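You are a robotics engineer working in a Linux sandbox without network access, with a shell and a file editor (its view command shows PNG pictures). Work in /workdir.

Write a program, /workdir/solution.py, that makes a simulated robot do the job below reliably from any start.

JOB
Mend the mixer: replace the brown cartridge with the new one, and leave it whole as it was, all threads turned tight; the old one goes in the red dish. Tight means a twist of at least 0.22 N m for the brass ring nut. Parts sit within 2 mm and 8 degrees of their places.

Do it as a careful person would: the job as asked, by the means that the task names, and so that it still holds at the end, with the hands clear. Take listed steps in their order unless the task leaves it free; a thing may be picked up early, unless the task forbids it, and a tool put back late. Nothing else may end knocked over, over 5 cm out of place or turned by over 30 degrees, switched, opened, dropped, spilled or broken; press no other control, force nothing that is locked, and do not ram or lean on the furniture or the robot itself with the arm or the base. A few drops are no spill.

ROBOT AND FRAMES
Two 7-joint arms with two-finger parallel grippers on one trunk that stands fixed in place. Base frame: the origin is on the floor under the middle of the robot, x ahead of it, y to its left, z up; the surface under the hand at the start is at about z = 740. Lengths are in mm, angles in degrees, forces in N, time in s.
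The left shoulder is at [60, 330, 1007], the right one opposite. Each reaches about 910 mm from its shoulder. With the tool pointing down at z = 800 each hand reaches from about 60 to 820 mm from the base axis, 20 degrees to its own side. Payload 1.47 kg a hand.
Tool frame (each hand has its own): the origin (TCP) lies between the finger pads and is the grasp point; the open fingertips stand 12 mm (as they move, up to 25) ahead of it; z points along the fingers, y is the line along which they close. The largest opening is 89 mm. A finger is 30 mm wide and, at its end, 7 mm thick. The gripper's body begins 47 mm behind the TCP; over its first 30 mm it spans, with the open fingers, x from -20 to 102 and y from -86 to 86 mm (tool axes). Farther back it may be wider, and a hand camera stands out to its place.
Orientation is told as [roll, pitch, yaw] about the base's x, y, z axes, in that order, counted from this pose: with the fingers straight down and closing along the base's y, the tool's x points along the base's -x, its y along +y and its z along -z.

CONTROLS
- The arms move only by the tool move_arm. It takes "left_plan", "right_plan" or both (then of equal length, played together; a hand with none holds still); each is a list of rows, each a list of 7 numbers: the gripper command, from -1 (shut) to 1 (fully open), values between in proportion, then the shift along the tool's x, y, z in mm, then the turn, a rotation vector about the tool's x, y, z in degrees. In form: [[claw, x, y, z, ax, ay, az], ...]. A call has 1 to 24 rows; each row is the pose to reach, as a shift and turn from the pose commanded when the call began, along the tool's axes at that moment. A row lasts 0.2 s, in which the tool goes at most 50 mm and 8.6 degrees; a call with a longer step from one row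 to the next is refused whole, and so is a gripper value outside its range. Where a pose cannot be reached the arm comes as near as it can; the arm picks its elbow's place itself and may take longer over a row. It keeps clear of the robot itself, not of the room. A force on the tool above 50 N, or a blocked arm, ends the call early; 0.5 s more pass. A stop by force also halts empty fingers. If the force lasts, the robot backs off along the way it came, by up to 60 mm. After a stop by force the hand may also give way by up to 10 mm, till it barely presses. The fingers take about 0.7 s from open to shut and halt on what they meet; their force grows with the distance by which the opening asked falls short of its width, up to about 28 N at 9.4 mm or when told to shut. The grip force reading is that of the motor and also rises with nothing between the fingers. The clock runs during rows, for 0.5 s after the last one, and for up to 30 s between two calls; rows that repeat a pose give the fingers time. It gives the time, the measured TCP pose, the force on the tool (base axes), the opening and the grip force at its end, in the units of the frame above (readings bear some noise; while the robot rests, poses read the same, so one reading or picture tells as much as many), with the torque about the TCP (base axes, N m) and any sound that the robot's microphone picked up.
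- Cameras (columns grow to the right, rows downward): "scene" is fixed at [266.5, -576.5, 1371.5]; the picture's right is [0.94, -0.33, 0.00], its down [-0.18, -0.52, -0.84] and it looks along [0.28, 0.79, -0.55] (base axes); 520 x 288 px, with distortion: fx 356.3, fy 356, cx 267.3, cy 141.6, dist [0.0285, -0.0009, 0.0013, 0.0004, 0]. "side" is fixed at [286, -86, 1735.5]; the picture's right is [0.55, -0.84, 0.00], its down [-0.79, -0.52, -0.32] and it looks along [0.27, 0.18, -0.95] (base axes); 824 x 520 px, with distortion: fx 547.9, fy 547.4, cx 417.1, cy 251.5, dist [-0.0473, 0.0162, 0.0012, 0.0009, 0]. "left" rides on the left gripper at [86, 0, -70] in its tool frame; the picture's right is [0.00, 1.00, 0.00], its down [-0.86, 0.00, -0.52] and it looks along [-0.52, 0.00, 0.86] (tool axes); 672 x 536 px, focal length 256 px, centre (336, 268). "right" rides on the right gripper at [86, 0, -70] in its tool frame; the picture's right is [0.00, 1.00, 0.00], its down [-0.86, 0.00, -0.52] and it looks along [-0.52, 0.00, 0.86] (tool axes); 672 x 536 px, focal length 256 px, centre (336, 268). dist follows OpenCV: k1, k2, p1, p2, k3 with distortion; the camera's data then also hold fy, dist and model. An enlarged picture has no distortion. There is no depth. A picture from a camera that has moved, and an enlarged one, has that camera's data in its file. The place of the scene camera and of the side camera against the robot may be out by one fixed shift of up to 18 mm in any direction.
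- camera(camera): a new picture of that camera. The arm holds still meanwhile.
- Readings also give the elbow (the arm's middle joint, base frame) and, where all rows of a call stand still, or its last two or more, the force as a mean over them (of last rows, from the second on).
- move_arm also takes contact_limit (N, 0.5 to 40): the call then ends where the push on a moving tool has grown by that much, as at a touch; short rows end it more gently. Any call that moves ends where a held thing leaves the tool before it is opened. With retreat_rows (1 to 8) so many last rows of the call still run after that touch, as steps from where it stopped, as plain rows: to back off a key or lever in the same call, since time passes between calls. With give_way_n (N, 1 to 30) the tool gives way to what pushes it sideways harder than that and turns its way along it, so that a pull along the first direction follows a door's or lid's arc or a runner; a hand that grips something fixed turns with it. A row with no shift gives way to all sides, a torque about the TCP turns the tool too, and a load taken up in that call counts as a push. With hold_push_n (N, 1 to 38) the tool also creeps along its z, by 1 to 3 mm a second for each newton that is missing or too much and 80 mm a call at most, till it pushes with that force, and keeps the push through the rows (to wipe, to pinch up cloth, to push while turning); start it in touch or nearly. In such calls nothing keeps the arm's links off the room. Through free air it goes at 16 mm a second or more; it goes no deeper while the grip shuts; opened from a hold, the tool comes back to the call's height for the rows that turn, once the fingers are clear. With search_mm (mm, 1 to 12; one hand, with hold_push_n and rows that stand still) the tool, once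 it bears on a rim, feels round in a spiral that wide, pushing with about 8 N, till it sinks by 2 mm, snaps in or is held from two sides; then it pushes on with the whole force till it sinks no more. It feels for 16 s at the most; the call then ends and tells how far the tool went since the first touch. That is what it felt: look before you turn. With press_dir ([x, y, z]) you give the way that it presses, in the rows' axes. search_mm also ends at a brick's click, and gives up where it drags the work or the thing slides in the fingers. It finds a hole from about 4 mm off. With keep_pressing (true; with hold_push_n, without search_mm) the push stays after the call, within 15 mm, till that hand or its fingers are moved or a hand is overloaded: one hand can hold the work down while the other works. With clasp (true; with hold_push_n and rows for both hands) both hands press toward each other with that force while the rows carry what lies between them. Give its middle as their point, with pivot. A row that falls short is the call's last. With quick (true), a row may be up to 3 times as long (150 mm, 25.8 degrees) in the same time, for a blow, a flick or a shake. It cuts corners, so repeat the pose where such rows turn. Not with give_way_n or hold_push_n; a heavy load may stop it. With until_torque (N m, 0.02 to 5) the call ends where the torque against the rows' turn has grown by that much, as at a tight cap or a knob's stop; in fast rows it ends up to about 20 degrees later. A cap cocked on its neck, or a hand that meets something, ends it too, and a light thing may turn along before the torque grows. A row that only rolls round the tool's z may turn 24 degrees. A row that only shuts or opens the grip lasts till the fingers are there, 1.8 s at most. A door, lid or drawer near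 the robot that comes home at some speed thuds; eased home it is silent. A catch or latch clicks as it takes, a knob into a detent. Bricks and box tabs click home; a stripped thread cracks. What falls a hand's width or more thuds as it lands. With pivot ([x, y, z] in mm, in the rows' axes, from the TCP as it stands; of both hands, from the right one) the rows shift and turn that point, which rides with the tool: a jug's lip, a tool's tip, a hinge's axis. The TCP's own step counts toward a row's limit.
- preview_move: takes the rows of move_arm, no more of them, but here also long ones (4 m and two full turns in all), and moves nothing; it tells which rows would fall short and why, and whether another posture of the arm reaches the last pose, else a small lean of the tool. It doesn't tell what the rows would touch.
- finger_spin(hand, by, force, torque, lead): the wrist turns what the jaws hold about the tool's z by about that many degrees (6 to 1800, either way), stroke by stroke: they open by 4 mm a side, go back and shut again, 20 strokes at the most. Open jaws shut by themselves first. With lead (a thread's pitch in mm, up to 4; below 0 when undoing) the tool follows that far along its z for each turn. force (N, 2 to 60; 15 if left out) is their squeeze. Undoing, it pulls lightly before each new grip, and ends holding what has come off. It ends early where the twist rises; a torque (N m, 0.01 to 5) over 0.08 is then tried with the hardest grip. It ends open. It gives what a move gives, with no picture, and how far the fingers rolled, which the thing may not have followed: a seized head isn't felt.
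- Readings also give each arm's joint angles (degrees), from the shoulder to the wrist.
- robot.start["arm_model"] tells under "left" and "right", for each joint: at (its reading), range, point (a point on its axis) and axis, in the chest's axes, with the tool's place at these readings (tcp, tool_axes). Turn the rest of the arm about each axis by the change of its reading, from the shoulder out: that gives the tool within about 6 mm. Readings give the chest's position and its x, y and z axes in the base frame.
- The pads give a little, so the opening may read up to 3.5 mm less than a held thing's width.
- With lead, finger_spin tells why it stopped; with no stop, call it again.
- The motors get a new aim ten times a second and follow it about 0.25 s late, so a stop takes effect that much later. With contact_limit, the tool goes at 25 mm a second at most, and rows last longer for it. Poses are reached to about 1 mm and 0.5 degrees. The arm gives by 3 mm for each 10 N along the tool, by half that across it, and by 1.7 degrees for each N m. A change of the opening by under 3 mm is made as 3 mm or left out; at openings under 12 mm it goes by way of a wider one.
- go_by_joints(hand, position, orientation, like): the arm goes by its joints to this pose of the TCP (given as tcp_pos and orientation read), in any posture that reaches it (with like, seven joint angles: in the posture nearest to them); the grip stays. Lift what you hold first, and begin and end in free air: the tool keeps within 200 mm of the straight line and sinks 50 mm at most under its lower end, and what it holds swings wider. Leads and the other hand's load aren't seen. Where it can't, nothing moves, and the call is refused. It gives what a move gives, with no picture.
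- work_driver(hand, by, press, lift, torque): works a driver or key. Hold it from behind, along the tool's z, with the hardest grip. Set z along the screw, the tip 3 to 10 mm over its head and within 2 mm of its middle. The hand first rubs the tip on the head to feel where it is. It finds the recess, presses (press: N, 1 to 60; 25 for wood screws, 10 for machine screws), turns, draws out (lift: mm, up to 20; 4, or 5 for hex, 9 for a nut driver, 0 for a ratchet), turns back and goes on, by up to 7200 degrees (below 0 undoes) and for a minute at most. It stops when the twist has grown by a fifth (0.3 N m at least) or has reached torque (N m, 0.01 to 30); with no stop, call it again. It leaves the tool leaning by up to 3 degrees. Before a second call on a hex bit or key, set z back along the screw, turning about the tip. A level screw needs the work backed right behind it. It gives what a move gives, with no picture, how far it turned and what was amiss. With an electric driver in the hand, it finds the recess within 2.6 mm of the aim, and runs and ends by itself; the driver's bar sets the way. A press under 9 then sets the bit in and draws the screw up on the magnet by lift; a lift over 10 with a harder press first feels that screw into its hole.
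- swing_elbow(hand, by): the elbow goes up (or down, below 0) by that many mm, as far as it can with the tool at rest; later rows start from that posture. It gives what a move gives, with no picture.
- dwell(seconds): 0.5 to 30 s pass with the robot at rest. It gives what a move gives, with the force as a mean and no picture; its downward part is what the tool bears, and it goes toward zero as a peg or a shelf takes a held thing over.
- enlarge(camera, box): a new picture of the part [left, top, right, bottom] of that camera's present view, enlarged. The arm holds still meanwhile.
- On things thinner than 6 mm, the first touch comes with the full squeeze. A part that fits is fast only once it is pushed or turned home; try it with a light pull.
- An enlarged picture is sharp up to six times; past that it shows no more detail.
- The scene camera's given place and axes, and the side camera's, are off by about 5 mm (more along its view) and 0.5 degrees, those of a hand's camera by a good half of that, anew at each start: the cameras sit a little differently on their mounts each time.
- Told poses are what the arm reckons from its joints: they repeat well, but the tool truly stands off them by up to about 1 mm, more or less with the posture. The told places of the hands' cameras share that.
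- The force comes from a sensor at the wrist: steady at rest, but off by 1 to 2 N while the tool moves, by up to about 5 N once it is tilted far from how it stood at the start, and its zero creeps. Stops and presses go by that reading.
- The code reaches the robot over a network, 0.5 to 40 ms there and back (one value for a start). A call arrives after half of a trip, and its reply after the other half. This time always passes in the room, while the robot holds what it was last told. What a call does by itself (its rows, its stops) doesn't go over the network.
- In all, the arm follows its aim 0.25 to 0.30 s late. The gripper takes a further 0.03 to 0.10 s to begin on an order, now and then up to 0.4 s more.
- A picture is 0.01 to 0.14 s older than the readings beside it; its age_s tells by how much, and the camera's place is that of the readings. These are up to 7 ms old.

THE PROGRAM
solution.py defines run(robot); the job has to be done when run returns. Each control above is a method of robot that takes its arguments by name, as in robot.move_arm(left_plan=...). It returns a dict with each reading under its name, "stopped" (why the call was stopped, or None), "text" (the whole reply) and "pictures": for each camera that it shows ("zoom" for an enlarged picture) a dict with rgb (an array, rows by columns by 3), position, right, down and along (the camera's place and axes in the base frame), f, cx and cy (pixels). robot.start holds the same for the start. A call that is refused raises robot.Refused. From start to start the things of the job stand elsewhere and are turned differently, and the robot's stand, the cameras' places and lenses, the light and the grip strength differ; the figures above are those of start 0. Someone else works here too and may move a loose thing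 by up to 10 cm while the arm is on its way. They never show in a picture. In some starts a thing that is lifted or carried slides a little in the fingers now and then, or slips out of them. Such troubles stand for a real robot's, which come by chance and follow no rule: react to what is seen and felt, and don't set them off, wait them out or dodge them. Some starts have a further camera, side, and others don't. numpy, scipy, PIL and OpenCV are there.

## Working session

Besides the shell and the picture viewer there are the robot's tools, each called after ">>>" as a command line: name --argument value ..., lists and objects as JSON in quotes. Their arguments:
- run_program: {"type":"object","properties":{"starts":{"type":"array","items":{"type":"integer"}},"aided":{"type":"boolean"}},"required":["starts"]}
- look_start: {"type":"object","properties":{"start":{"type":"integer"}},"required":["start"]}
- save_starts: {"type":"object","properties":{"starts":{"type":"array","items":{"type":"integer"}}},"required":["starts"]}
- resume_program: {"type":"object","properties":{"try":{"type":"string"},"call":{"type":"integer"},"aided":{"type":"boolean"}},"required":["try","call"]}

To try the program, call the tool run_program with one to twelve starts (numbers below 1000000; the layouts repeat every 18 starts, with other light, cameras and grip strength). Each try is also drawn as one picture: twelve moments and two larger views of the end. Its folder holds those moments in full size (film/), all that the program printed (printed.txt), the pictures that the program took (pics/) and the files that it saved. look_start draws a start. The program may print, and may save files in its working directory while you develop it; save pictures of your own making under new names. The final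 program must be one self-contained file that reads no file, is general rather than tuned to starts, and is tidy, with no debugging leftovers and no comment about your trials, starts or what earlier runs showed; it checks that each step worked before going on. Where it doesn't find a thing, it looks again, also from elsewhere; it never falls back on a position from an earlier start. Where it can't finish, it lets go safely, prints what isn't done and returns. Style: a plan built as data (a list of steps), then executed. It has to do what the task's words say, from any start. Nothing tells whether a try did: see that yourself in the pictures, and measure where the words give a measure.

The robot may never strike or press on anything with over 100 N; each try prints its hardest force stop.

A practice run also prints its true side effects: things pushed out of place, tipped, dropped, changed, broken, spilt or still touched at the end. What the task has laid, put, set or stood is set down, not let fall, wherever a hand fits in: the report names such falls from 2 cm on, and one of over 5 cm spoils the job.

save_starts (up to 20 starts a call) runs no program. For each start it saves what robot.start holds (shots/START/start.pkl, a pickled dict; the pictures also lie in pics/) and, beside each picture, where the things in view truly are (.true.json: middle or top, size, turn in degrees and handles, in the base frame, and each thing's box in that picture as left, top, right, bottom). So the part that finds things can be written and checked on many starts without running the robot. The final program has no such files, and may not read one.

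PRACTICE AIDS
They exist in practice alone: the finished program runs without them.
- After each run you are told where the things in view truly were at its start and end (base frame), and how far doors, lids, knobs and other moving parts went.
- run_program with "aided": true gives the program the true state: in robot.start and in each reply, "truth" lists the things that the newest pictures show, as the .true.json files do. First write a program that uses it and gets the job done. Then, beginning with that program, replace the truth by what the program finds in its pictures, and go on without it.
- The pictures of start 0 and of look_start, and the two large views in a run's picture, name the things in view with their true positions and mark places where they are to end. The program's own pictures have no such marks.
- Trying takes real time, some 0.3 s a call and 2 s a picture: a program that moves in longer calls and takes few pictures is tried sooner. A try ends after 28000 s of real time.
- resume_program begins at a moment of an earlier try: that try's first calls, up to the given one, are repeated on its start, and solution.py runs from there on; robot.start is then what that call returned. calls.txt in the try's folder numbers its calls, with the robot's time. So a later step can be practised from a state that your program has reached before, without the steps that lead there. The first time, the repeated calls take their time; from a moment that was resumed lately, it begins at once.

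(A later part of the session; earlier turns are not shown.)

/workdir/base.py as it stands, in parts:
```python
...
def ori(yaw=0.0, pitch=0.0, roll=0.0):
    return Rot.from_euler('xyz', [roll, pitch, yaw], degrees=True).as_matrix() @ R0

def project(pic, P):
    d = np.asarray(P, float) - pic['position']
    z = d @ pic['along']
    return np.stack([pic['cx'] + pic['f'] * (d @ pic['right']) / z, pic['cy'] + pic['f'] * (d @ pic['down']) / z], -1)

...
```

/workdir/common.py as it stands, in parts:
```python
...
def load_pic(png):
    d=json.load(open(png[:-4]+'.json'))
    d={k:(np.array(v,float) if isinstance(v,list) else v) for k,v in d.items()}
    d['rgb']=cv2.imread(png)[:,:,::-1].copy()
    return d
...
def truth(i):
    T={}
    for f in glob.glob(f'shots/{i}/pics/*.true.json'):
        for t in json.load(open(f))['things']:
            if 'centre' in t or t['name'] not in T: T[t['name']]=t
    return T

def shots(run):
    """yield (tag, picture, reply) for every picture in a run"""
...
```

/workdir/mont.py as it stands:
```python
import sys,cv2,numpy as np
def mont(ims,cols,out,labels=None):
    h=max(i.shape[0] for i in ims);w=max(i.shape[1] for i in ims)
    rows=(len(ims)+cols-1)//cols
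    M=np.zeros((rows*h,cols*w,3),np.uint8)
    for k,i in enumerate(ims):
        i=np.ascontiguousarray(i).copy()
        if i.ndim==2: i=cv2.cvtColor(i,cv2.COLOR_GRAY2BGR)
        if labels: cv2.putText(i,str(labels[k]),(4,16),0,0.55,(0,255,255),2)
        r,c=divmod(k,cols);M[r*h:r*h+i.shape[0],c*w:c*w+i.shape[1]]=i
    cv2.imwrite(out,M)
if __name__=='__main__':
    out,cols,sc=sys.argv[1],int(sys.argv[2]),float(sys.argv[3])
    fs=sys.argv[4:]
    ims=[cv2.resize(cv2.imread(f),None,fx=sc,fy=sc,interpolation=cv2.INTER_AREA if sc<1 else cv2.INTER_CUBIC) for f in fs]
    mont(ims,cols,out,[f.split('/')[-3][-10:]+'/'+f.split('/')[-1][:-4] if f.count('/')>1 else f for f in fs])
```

View /workdir/v/m.png

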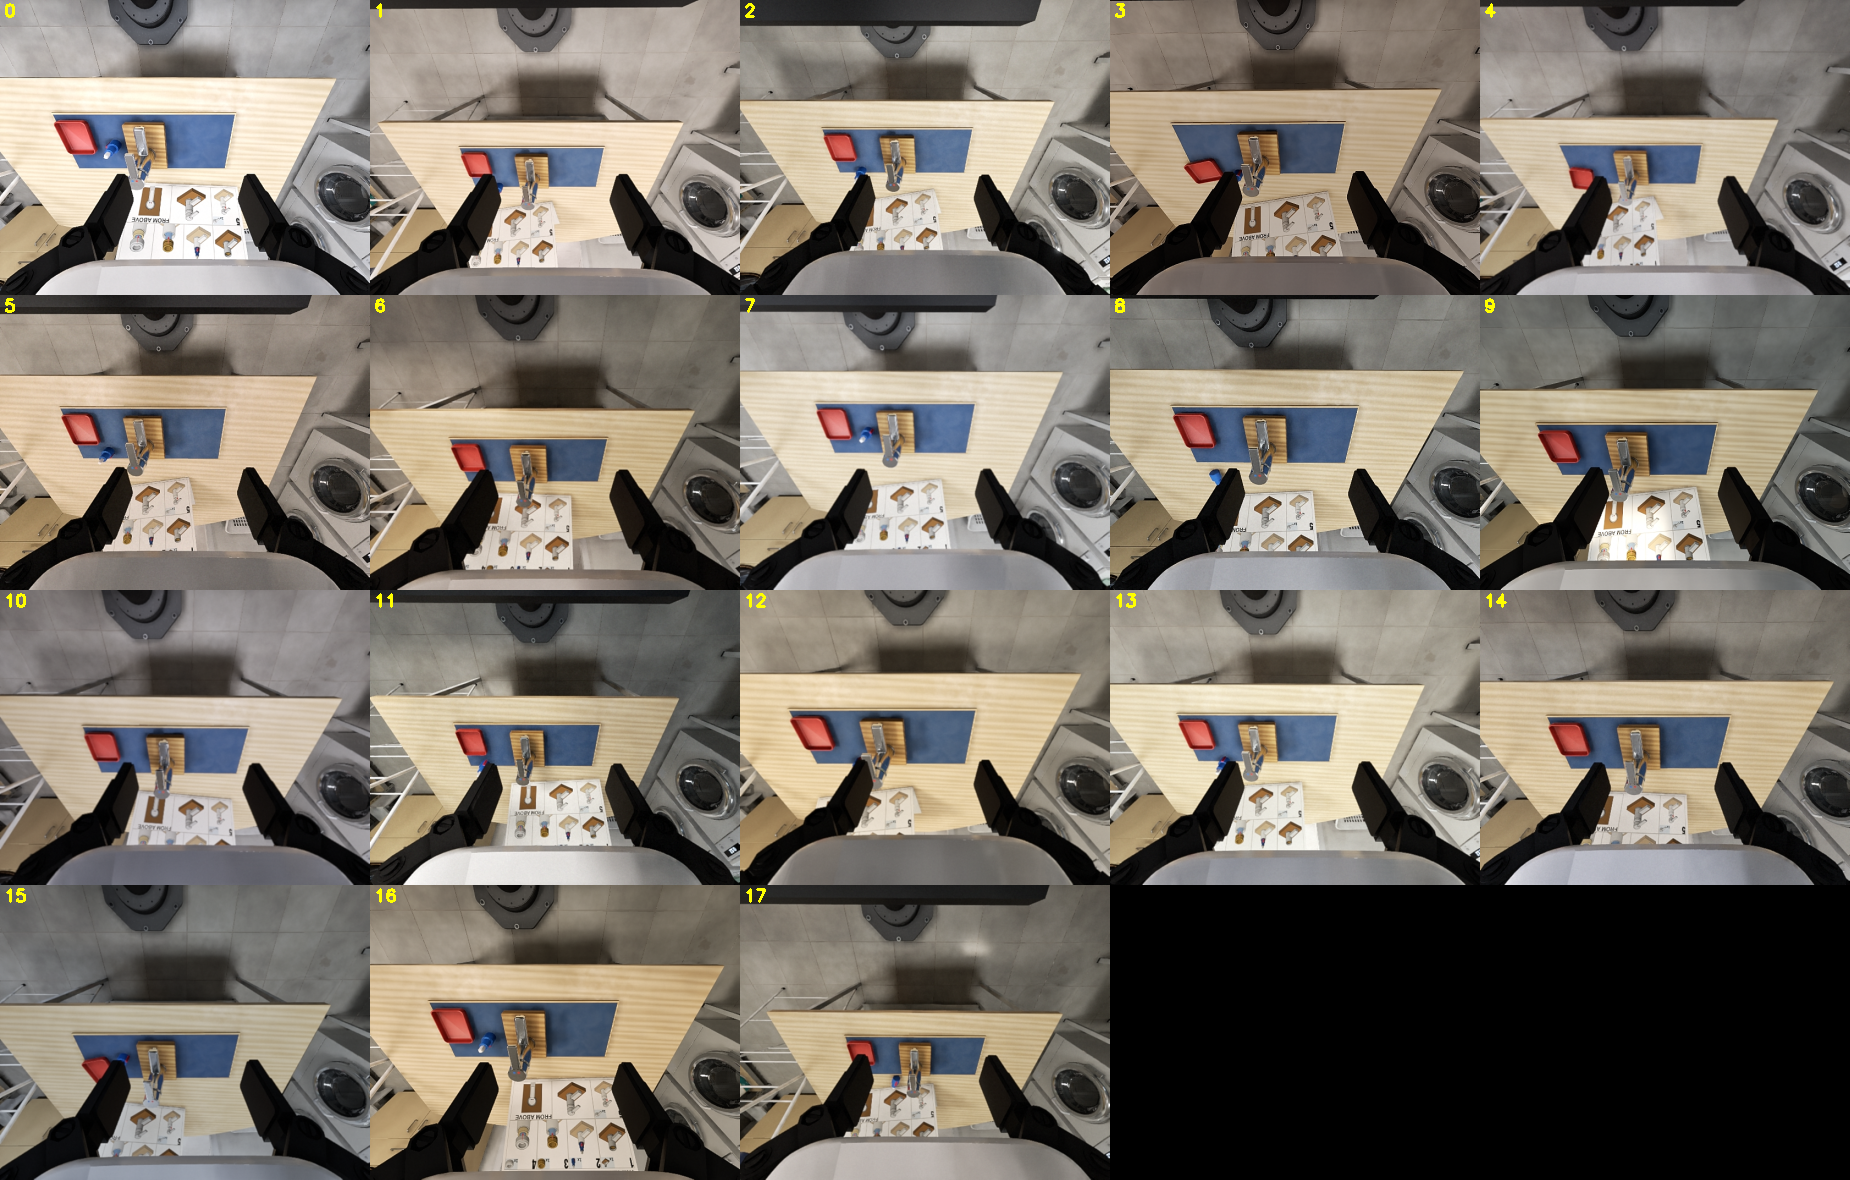

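```bash
cd /workdir; cat > t3.py <<'E'
from common import *
np.set_printoptions(precision=2,suppress=True,linewidth=160)
for st in (1,4,8):
    S=[s for s in shots(f'010_start{st}') if s['tag'] in('cal',)]
    for s in S:
        p=load_pic(s['file']);o=s['last']['left_orientation'];R=ori(o[2],o[1],o[0])
        M=np.array([p['right'],p['down'],p['along']])@R
        a=math.radians(31)
        N=np.array([[0,1,0],[-math.cos(a),0,-math.sin(a)],[-math.sin(a),0,math.cos(a)]])
        rv=Rot.from_matrix(M.T@N).as_rotvec(degrees=True)
        print(st,o,s['last']['left_tcp_pos'],'tool',rv,'world',R@rv,'pos',p['position']-s['last']['left_tcp_pos']-R@[86,0,-70],p['f'])
print({k:v for k,v in p.items() if k!='rgb'})
E
python t3.py
```

```text
1 [0.0, 0.1, 0.0] [677.3, 39.9, 940.5] tool [ 0.07 -0.16 -0.01] world [-0.07 -0.16  0.01] pos [-1.02 -1.4   0.65] 1145.9
1 [0.0, 0.0, 90.0] [677.2, 39.5, 941.0] tool [-0.03 -0.1  -0.16] world [0.1  0.03 0.16] pos [-0.6 -1.5 -0.2] 1145.9
1 [0.0, 0.0, 179.8] [677.3, 39.9, 940.2] tool [-0.12 -0.15 -0.05] world [-0.12  0.15  0.05] pos [-0.6 -1.5  0.5] 1145.9
1 [0.0, 0.1, -89.6] [676.7, 40.1, 939.7] tool [-0.04 -0.28  0.09] world [-0.28 -0.04 -0.09] pos [-0.8  -1.38  0.45] 1145.9
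1 [0.0, -0.1, -179.9] [617.0, 79.2, 979.4] tool [-0.06 -0.15 -0.09] world [-0.06  0.15  0.09] pos [-0.12 -1.25  0.55] 1539.3
1 [0.1, -0.2, 90.2] [616.7, 80.3, 979.4] tool [ 0.05 -0.04 -0.  ] world [ 0.04 -0.05  0.  ] pos [-1.22 -1.66  0.5 ] 1539.3
4 [0.0, 0.0, -0.2] [676.5, 140.3, 939.6] tool [-0.01 -0.21 -0.06] world [ 0.01 -0.21  0.06] pos [-1.1  0.7  0.3] 1145.9
4 [0.1, -0.1, 90.4] [676.8, 140.0, 940.7] tool [-0.03 -0.13  0.03] world [ 0.13  0.03 -0.03] pos [-0.92 -0.08  0.55] 1145.9
4 [0.2, -0.1, -180.0] [676.6, 139.3, 940.7] tool [ 0.01 -0.2  -0.02] world [0.01 0.2  0.02] pos [-0.62  0.96  0.35] 1145.9
4 [-0.1, -0.1, -89.8] [676.6, 139.6, 940.2] tool [-0.02 -0.08  0.01] world [-0.08 -0.02 -0.01] pos [-1.02  0.88  0.35] 1145.9
4 [0.1, 0.2, -179.9] [616.8, 180.2, 979.8] tool [ 0.06 -0.19  0.03] world [ 0.06  0.19 -0.03] pos [-0.85  0.03  0.2 ] 1539.3
4 [-0.2, 0.1, 89.9] [616.5, 180.1, 981.0] tool [-0.02 -0.16 -0.12] world [0.16 0.02 0.12] pos [-0.91  0.38 -0.15] 1527.9
8 [0.0, 0.1, 0.0] [527.0, 190.6, 940.1] tool [-0.04 -0.22 -0.12] world [ 0.04 -0.22  0.12] pos [-0.92 -1.6   0.55] 1145.9
8 [0.1, -0.1, 90.3] [526.7, 190.2, 940.2] tool [ 0.03 -0.15  0.01] world [ 0.15 -0.03 -0.01] pos [-0.57 -1.78  0.65] 1145.9
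8 [0.1, -0.1, -179.5] [526.7, 190.3, 940.0] tool [ 0.05 -0.19  0.04] world [ 0.05  0.19 -0.04] pos [-0.12 -2.07  0.35] 1145.9
8 [0.2, -0.2, -90.1] [526.8, 190.0, 939.9] tool [ 0.   -0.06 -0.11] world [-0.06  0.    0.11] pos [-0.51 -1.24  0.9 ] 1145.9
8 [0.0, 0.2, 179.9] [466.2, 229.7, 979.5] tool [-0.03 -0.18 -0.15] world [-0.03  0.18  0.15] pos [-0.05 -1.25  0.9 ] 1527.9
8 [0.0, 0.1, 89.8] [466.9, 230.4, 980.1] tool [ 0.   -0.21 -0.26] world [ 0.21 -0.    0.26] pos [-0.5  -1.82  0.35] 1527.9
{'position': array([ 466.1,  142.7, 1050.6]), 'right': array([-1., -0., -0.]), 'down': array([-0.  ,  0.86,  0.52]), 'along': array([-0.  ,  0.52, -0.86]), 'f': 1527.9, 'cx': 961.3, 'cy': 631.3, 'age_s': 0.035}
```

```bash
cd /workdir; cat > t_cal.py <<'E'
from common import *
from scipy.optimize import least_squares
def dots(pic,c):
    step=.2;g=np.arange(-30,30,step)
    X,Y=np.meshgrid(g+c[0],g+c[1])
    uv=project(pic,np.stack([X,Y,X*0+904],-1)).astype(np.float32)
    im=cv2.remap(pic['rgb'],uv[...,0],uv[...,1],1).astype(np.float32)
    ch=cv2.GaussianBlur((im[...,0]-im[...,2])/(im.sum(2)+60),(0,0),1)
    sm=cv2.GaussianBlur(ch,(0,0),.7/step)
    def sh(a,dx,dy): return np.roll(a,(-round(dy/step),-round(dx/step)),(0,1))
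    ring=np.array([sh(sm,4.6*math.cos(a),4.6*math.sin(a)) for a in np.arange(8)*math.pi/4])
    red=sm-ring.max(0);blue=ring.min(0)-sm
    best=max(((np.minimum(sh(red,-6*math.sin(a),6*math.cos(a)),sh(blue,6*math.sin(a),-6*math.cos(a))),a) for a in np.radians(np.arange(0,360,10))),key=lambda t:t[0].max())
    r,a=best;j,i=np.unravel_index(r.argmax(),r.shape)
    out=[]
    for s in (1,-1):
        P=[X[j,i]-s*6*math.sin(a),Y[j,i]+s*6*math.cos(a)]
        for it in range(3):
            d=np.hypot(X-P[0],Y-P[1])
            lo=np.median(ch[(d>3.7)&(d<4.7)]);hi=np.median(ch[d<2])
            w=np.clip((ch-lo)/(hi-lo)*3-1,0,1)*(d<4.2)
            P=[(X*w).sum()/w.sum(),(Y*w).sum()/w.sum(),904]
        out.append(project(pic,P))
    return out,r.max(),math.sqrt(w.sum()/math.pi)*step
def corr(pic,d):
    M=np.array([pic['right'],pic['down'],pic['along']])
    q=dict(pic);q['position']=pic['position']+M.T@d[:3]
    M2=Rot.from_rotvec(d[3:6],degrees=True).as_matrix()@M
    q['right'],q['down'],q['along']=M2
    return q
a=math.radians(31.16)
N=np.array([[0,1,0],[-math.cos(a),0,-math.sin(a)],[-math.sin(a),0,math.cos(a)]])
def fromtcp(p,s,rot=True):
    o=s['last']['left_orientation'];R=ori(o[2],o[1],o[0]);q=dict(p)
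    if not rot: R=np.array([p['right'],p['down'],p['along']]).T@N
    q['position']=s['last']['left_tcp_pos']+R@[86,0,-70];q['right'],q['down'],q['along']=N@R.T
    return q
if __name__=='__main__':
  np.set_printoptions(precision=2,suppress=True,linewidth=200)
  CAL={}
  for st in (1,4,5,8,9,12,13,17):
    S=[s for s in shots(f'010_start{st}') if s['tag'] in('cal',)]
    pics0=[load_pic(s['file']) for s in S];c=np.array(truth(st)['chrome dome cover']['centre']);D=[dots(p,c) for p in pics0]
    print(st,np.array([d[1] for d in D]),np.array([d[2] for d in D]));D=[d[0] for d in D]
    shift=np.mean([p['position']-fromtcp(p,s,False)['position'] for p,s in zip(pics0,S)],0)
    for mode in('tcp','tcp+camrot','told'):
        pics=[dict(p,position=p['position']-shift) for p in pics0] if mode=='told' else [fromtcp(p,s,mode=='tcp') for p,s in zip(pics0,S)]
        def res(x):
            r=[]
            for p,d in zip(pics,D):
                r+=list((project(corr(p,x[:6]),x[6:].reshape(2,3))-np.array(d)).ravel()/p['f']*130)
            return np.r_[np.array(r)/0.2,x[:3]/2,x[3:6]/.3,(x[8]-904.2)/.05,(x[11]-904.2)/.05]
        x=least_squares(res,np.r_[np.zeros(6),c[0]-10,c[1]+6,904,c[0]-10,c[1]-6,904]).x
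        r=res(x)[:-8]*.2
        P=x[6:].reshape(2,3)
        print('   ',mode,'d',x[:6],'mid',P.mean(0)-[c[0],c[1],0],'sep',P[0]-P[1],'rms %.2f'%r.std(),'shift',shift)
    CAL[st]=(x,shift)
  pickle.dump(CAL,open('cal010.pkl','wb'))
E
python t_cal.py
```

```text
1 [0.35 0.25 0.32 0.11 0.23 0.25] [2.87 2.88 2.86 2.81 2.95 2.9 ]
    tcp d [-0.39 -0.07  3.56  0.04  0.02  0.05] mid [-10.21  -0.23 904.2 ] sep [-0.05 10.01 -0.  ] rms 0.04 shift [-0.77 -1.59  0.39]
    tcp+camrot d [-0.53 -0.05  3.69  0.04 -0.05  0.02] mid [-10.19  -0.29 904.2 ] sep [-0.05 10.01 -0.  ] rms 0.04 shift [-0.77 -1.59  0.39]
    told d [ 0.18 -0.09  3.85  0.14  0.27 -0.11] mid [-10.25  -0.35 904.2 ] sep [-0.01 10.01 -0.  ] rms 0.15 shift [-0.77 -1.59  0.39]
4 [0.36 0.31 0.33 0.14 0.27 0.3 ] [2.86 2.85 2.85 2.75 2.85 2.87]
    tcp d [-0.15 -2.29  0.46  0.02 -0.04 -0.11] mid [-10.72  -1.93 904.2 ] sep [ 0.02  9.99 -0.  ] rms 0.08 shift [-0.94  0.52  0.27]
    tcp+camrot d [-0.16 -2.28  0.35  0.01 -0.05 -0.15] mid [-10.73  -1.92 904.2 ] sep [ 0.03  9.99 -0.  ] rms 0.07 shift [-0.94  0.52  0.27]
    told d [-0.13 -2.16  0.51  0.05  0.01  0.15] mid [-10.71  -1.76 904.2 ] sep [-0.02 10.    0.  ] rms 0.13 shift [-0.94  0.52  0.27]
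5 [0.33 0.29 0.31 0.08 0.24 0.27] [2.79 2.78 2.79 2.69 2.86 2.83]
    tcp d [ 0.21 -0.19 -1.3   0.07  0.13  0.17] mid [ -9.67  -0.08 904.2 ] sep [-0.03 10.07  0.  ] rms 0.14 shift [1.29 0.84 0.16]
    tcp+camrot d [ 0.21 -0.13 -1.19  0.06  0.14  0.13] mid [ -9.61  -0.12 904.2 ] sep [-0.03 10.06 -0.  ] rms 0.14 shift [1.29 0.84 0.16]
    told d [ 0.09  0.19 -0.36  0.08  0.07  0.1 ] mid [ -9.73  -0.01 904.2 ] sep [-0.02 10.02 -0.  ] rms 0.18 shift [1.29 0.84 0.16]
8 [0.35 0.29 0.33 0.1  0.26 0.28] [2.8  2.82 2.79 2.75 2.86 2.82]
    tcp d [-1.64 -0.79 -1.73 -0.02 -0.01  0.31] mid [-10.33   0.37 904.2 ] sep [-0.08  9.96  0.  ] rms 0.05 shift [-0.47 -1.59  0.63]
    tcp+camrot d [-1.39 -0.73 -1.72 -0.05  0.08  0.21] mid [-10.31   0.41 904.2 ] sep [-0.08  9.96  0.  ] rms 0.05 shift [-0.47 -1.59  0.63]
    told d [-1.27 -0.58 -2.   -0.    0.21  0.2 ] mid [-10.31   0.43 904.2 ] sep [-0.07  9.99  0.  ] rms 0.10 shift [-0.47 -1.59  0.63]
9 [0.35 0.32 0.32 0.15 0.29 0.33] [2.92 2.91 2.93 2.84 2.93 2.91]
    tcp d [ 1.02  0.88  4.3   0.22 -0.03  0.07] mid [ -9.84   0.09 904.2 ] sep [-0.06 10.    0.  ] rms 0.09 shift [0.99 0.65 0.21]
    tcp+camrot d [ 1.06  0.91  4.26  0.21 -0.02 -0.02] mid [ -9.86   0.11 904.2 ] sep [-0.05 10.    0.  ] rms 0.09 shift [0.99 0.65 0.21]
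    told d [ 1.03  1.65  4.48  0.03 -0.02 -0.26] mid [-10.03   0.05 904.2 ] sep [-0.01  9.98 -0.  ] rms 0.09 shift [0.99 0.65 0.21]
12 [0.31 0.26 0.29 0.08 0.26 0.27] [2.59 2.63 2.6  2.42 2.77 2.73]
    tcp d [ 1.48  1.52 -4.62  0.08  0.11  0.21] mid [-10.01  -0.16 904.2 ] sep [-0.03  9.97 -0.  ] rms 0.09 shift [-1.32 -0.98  0.56]
    tcp+camrot d [ 1.48  1.42 -4.72  0.13  0.11  0.25] mid [-10.06  -0.07 904.2 ] sep [-0.02  9.97  0.  ] rms 0.09 shift [-1.32 -0.98  0.56]
    told d [ 1.53  1.7  -4.47  0.12  0.06  0.  ] mid [-10.3   -0.03 904.2 ] sep [0.01 9.97 0.  ] rms 0.14 shift [-1.32 -0.98  0.56]
13 [0.33 0.28 0.35 0.1  0.25 0.27] [2.81 2.81 2.81 2.72 2.89 2.87]
    tcp d [-2.66  1.27  3.05  0.18  0.06  0.23] mid [-10.23  -0.82 904.2 ] sep [-0.03 10.    0.  ] rms 0.06 shift [-0.92  1.06  0.39]
    tcp+camrot d [-2.67  1.27  3.01  0.18  0.06  0.23] mid [-10.24  -0.83 904.2 ] sep [-0.04 10.   -0.  ] rms 0.06 shift [-0.92  1.06  0.39]
    told d [-2.66  1.23  2.97  0.29  0.05 -0.05] mid [-10.42  -0.88 904.2 ] sep [ 0.01 10.01 -0.  ] rms 0.14 shift [-0.92  1.06  0.39]
17 [0.36 0.32 0.37 0.11 0.29 0.31] [2.78 2.79 2.77 2.61 2.81 2.82]
    tcp d [-1.24  2.09  0.45  0.02  0.11  0.14] mid [-10.07  -0.41 904.2 ] sep [ 0.   10.03 -0.  ] rms 0.15 shift [-1.44 -0.6   0.4 ]
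    tcp+camrot d [-1.3   2.06  0.36  0.03  0.08  0.19] mid [-10.12  -0.4  904.2 ] sep [-0.   10.03 -0.  ] rms 0.14 shift [-1.44 -0.6   0.4 ]
    told d [-1.43  2.15  0.25  0.07  0.08  0.36] mid [-10.12  -0.34 904.2 ] sep [-0.03 10.05 -0.  ] rms 0.08 shift [-1.44 -0.6   0.4 ]
```

```bash
cd /workdir; cat > t4.py <<'E'
from common import *
from mont import mont
S={s['i']:s for s in shots('010_start1') if s['cam']=='zoom'}
L={s['i']:s for s in shots('010_start1') if s['cam']=='left'}
ims=[cv2.imread(S[i]['file']) for i in (136,118,62,144,164,208)]
mont(ims,3,'v/m.png')
ims=[cv2.imread(L[i]['file']) for i in (10,16,135,227,124,20)]
mont(ims,3,'v/m2.png')
E
python t4.py
```

```text
(no output)
```

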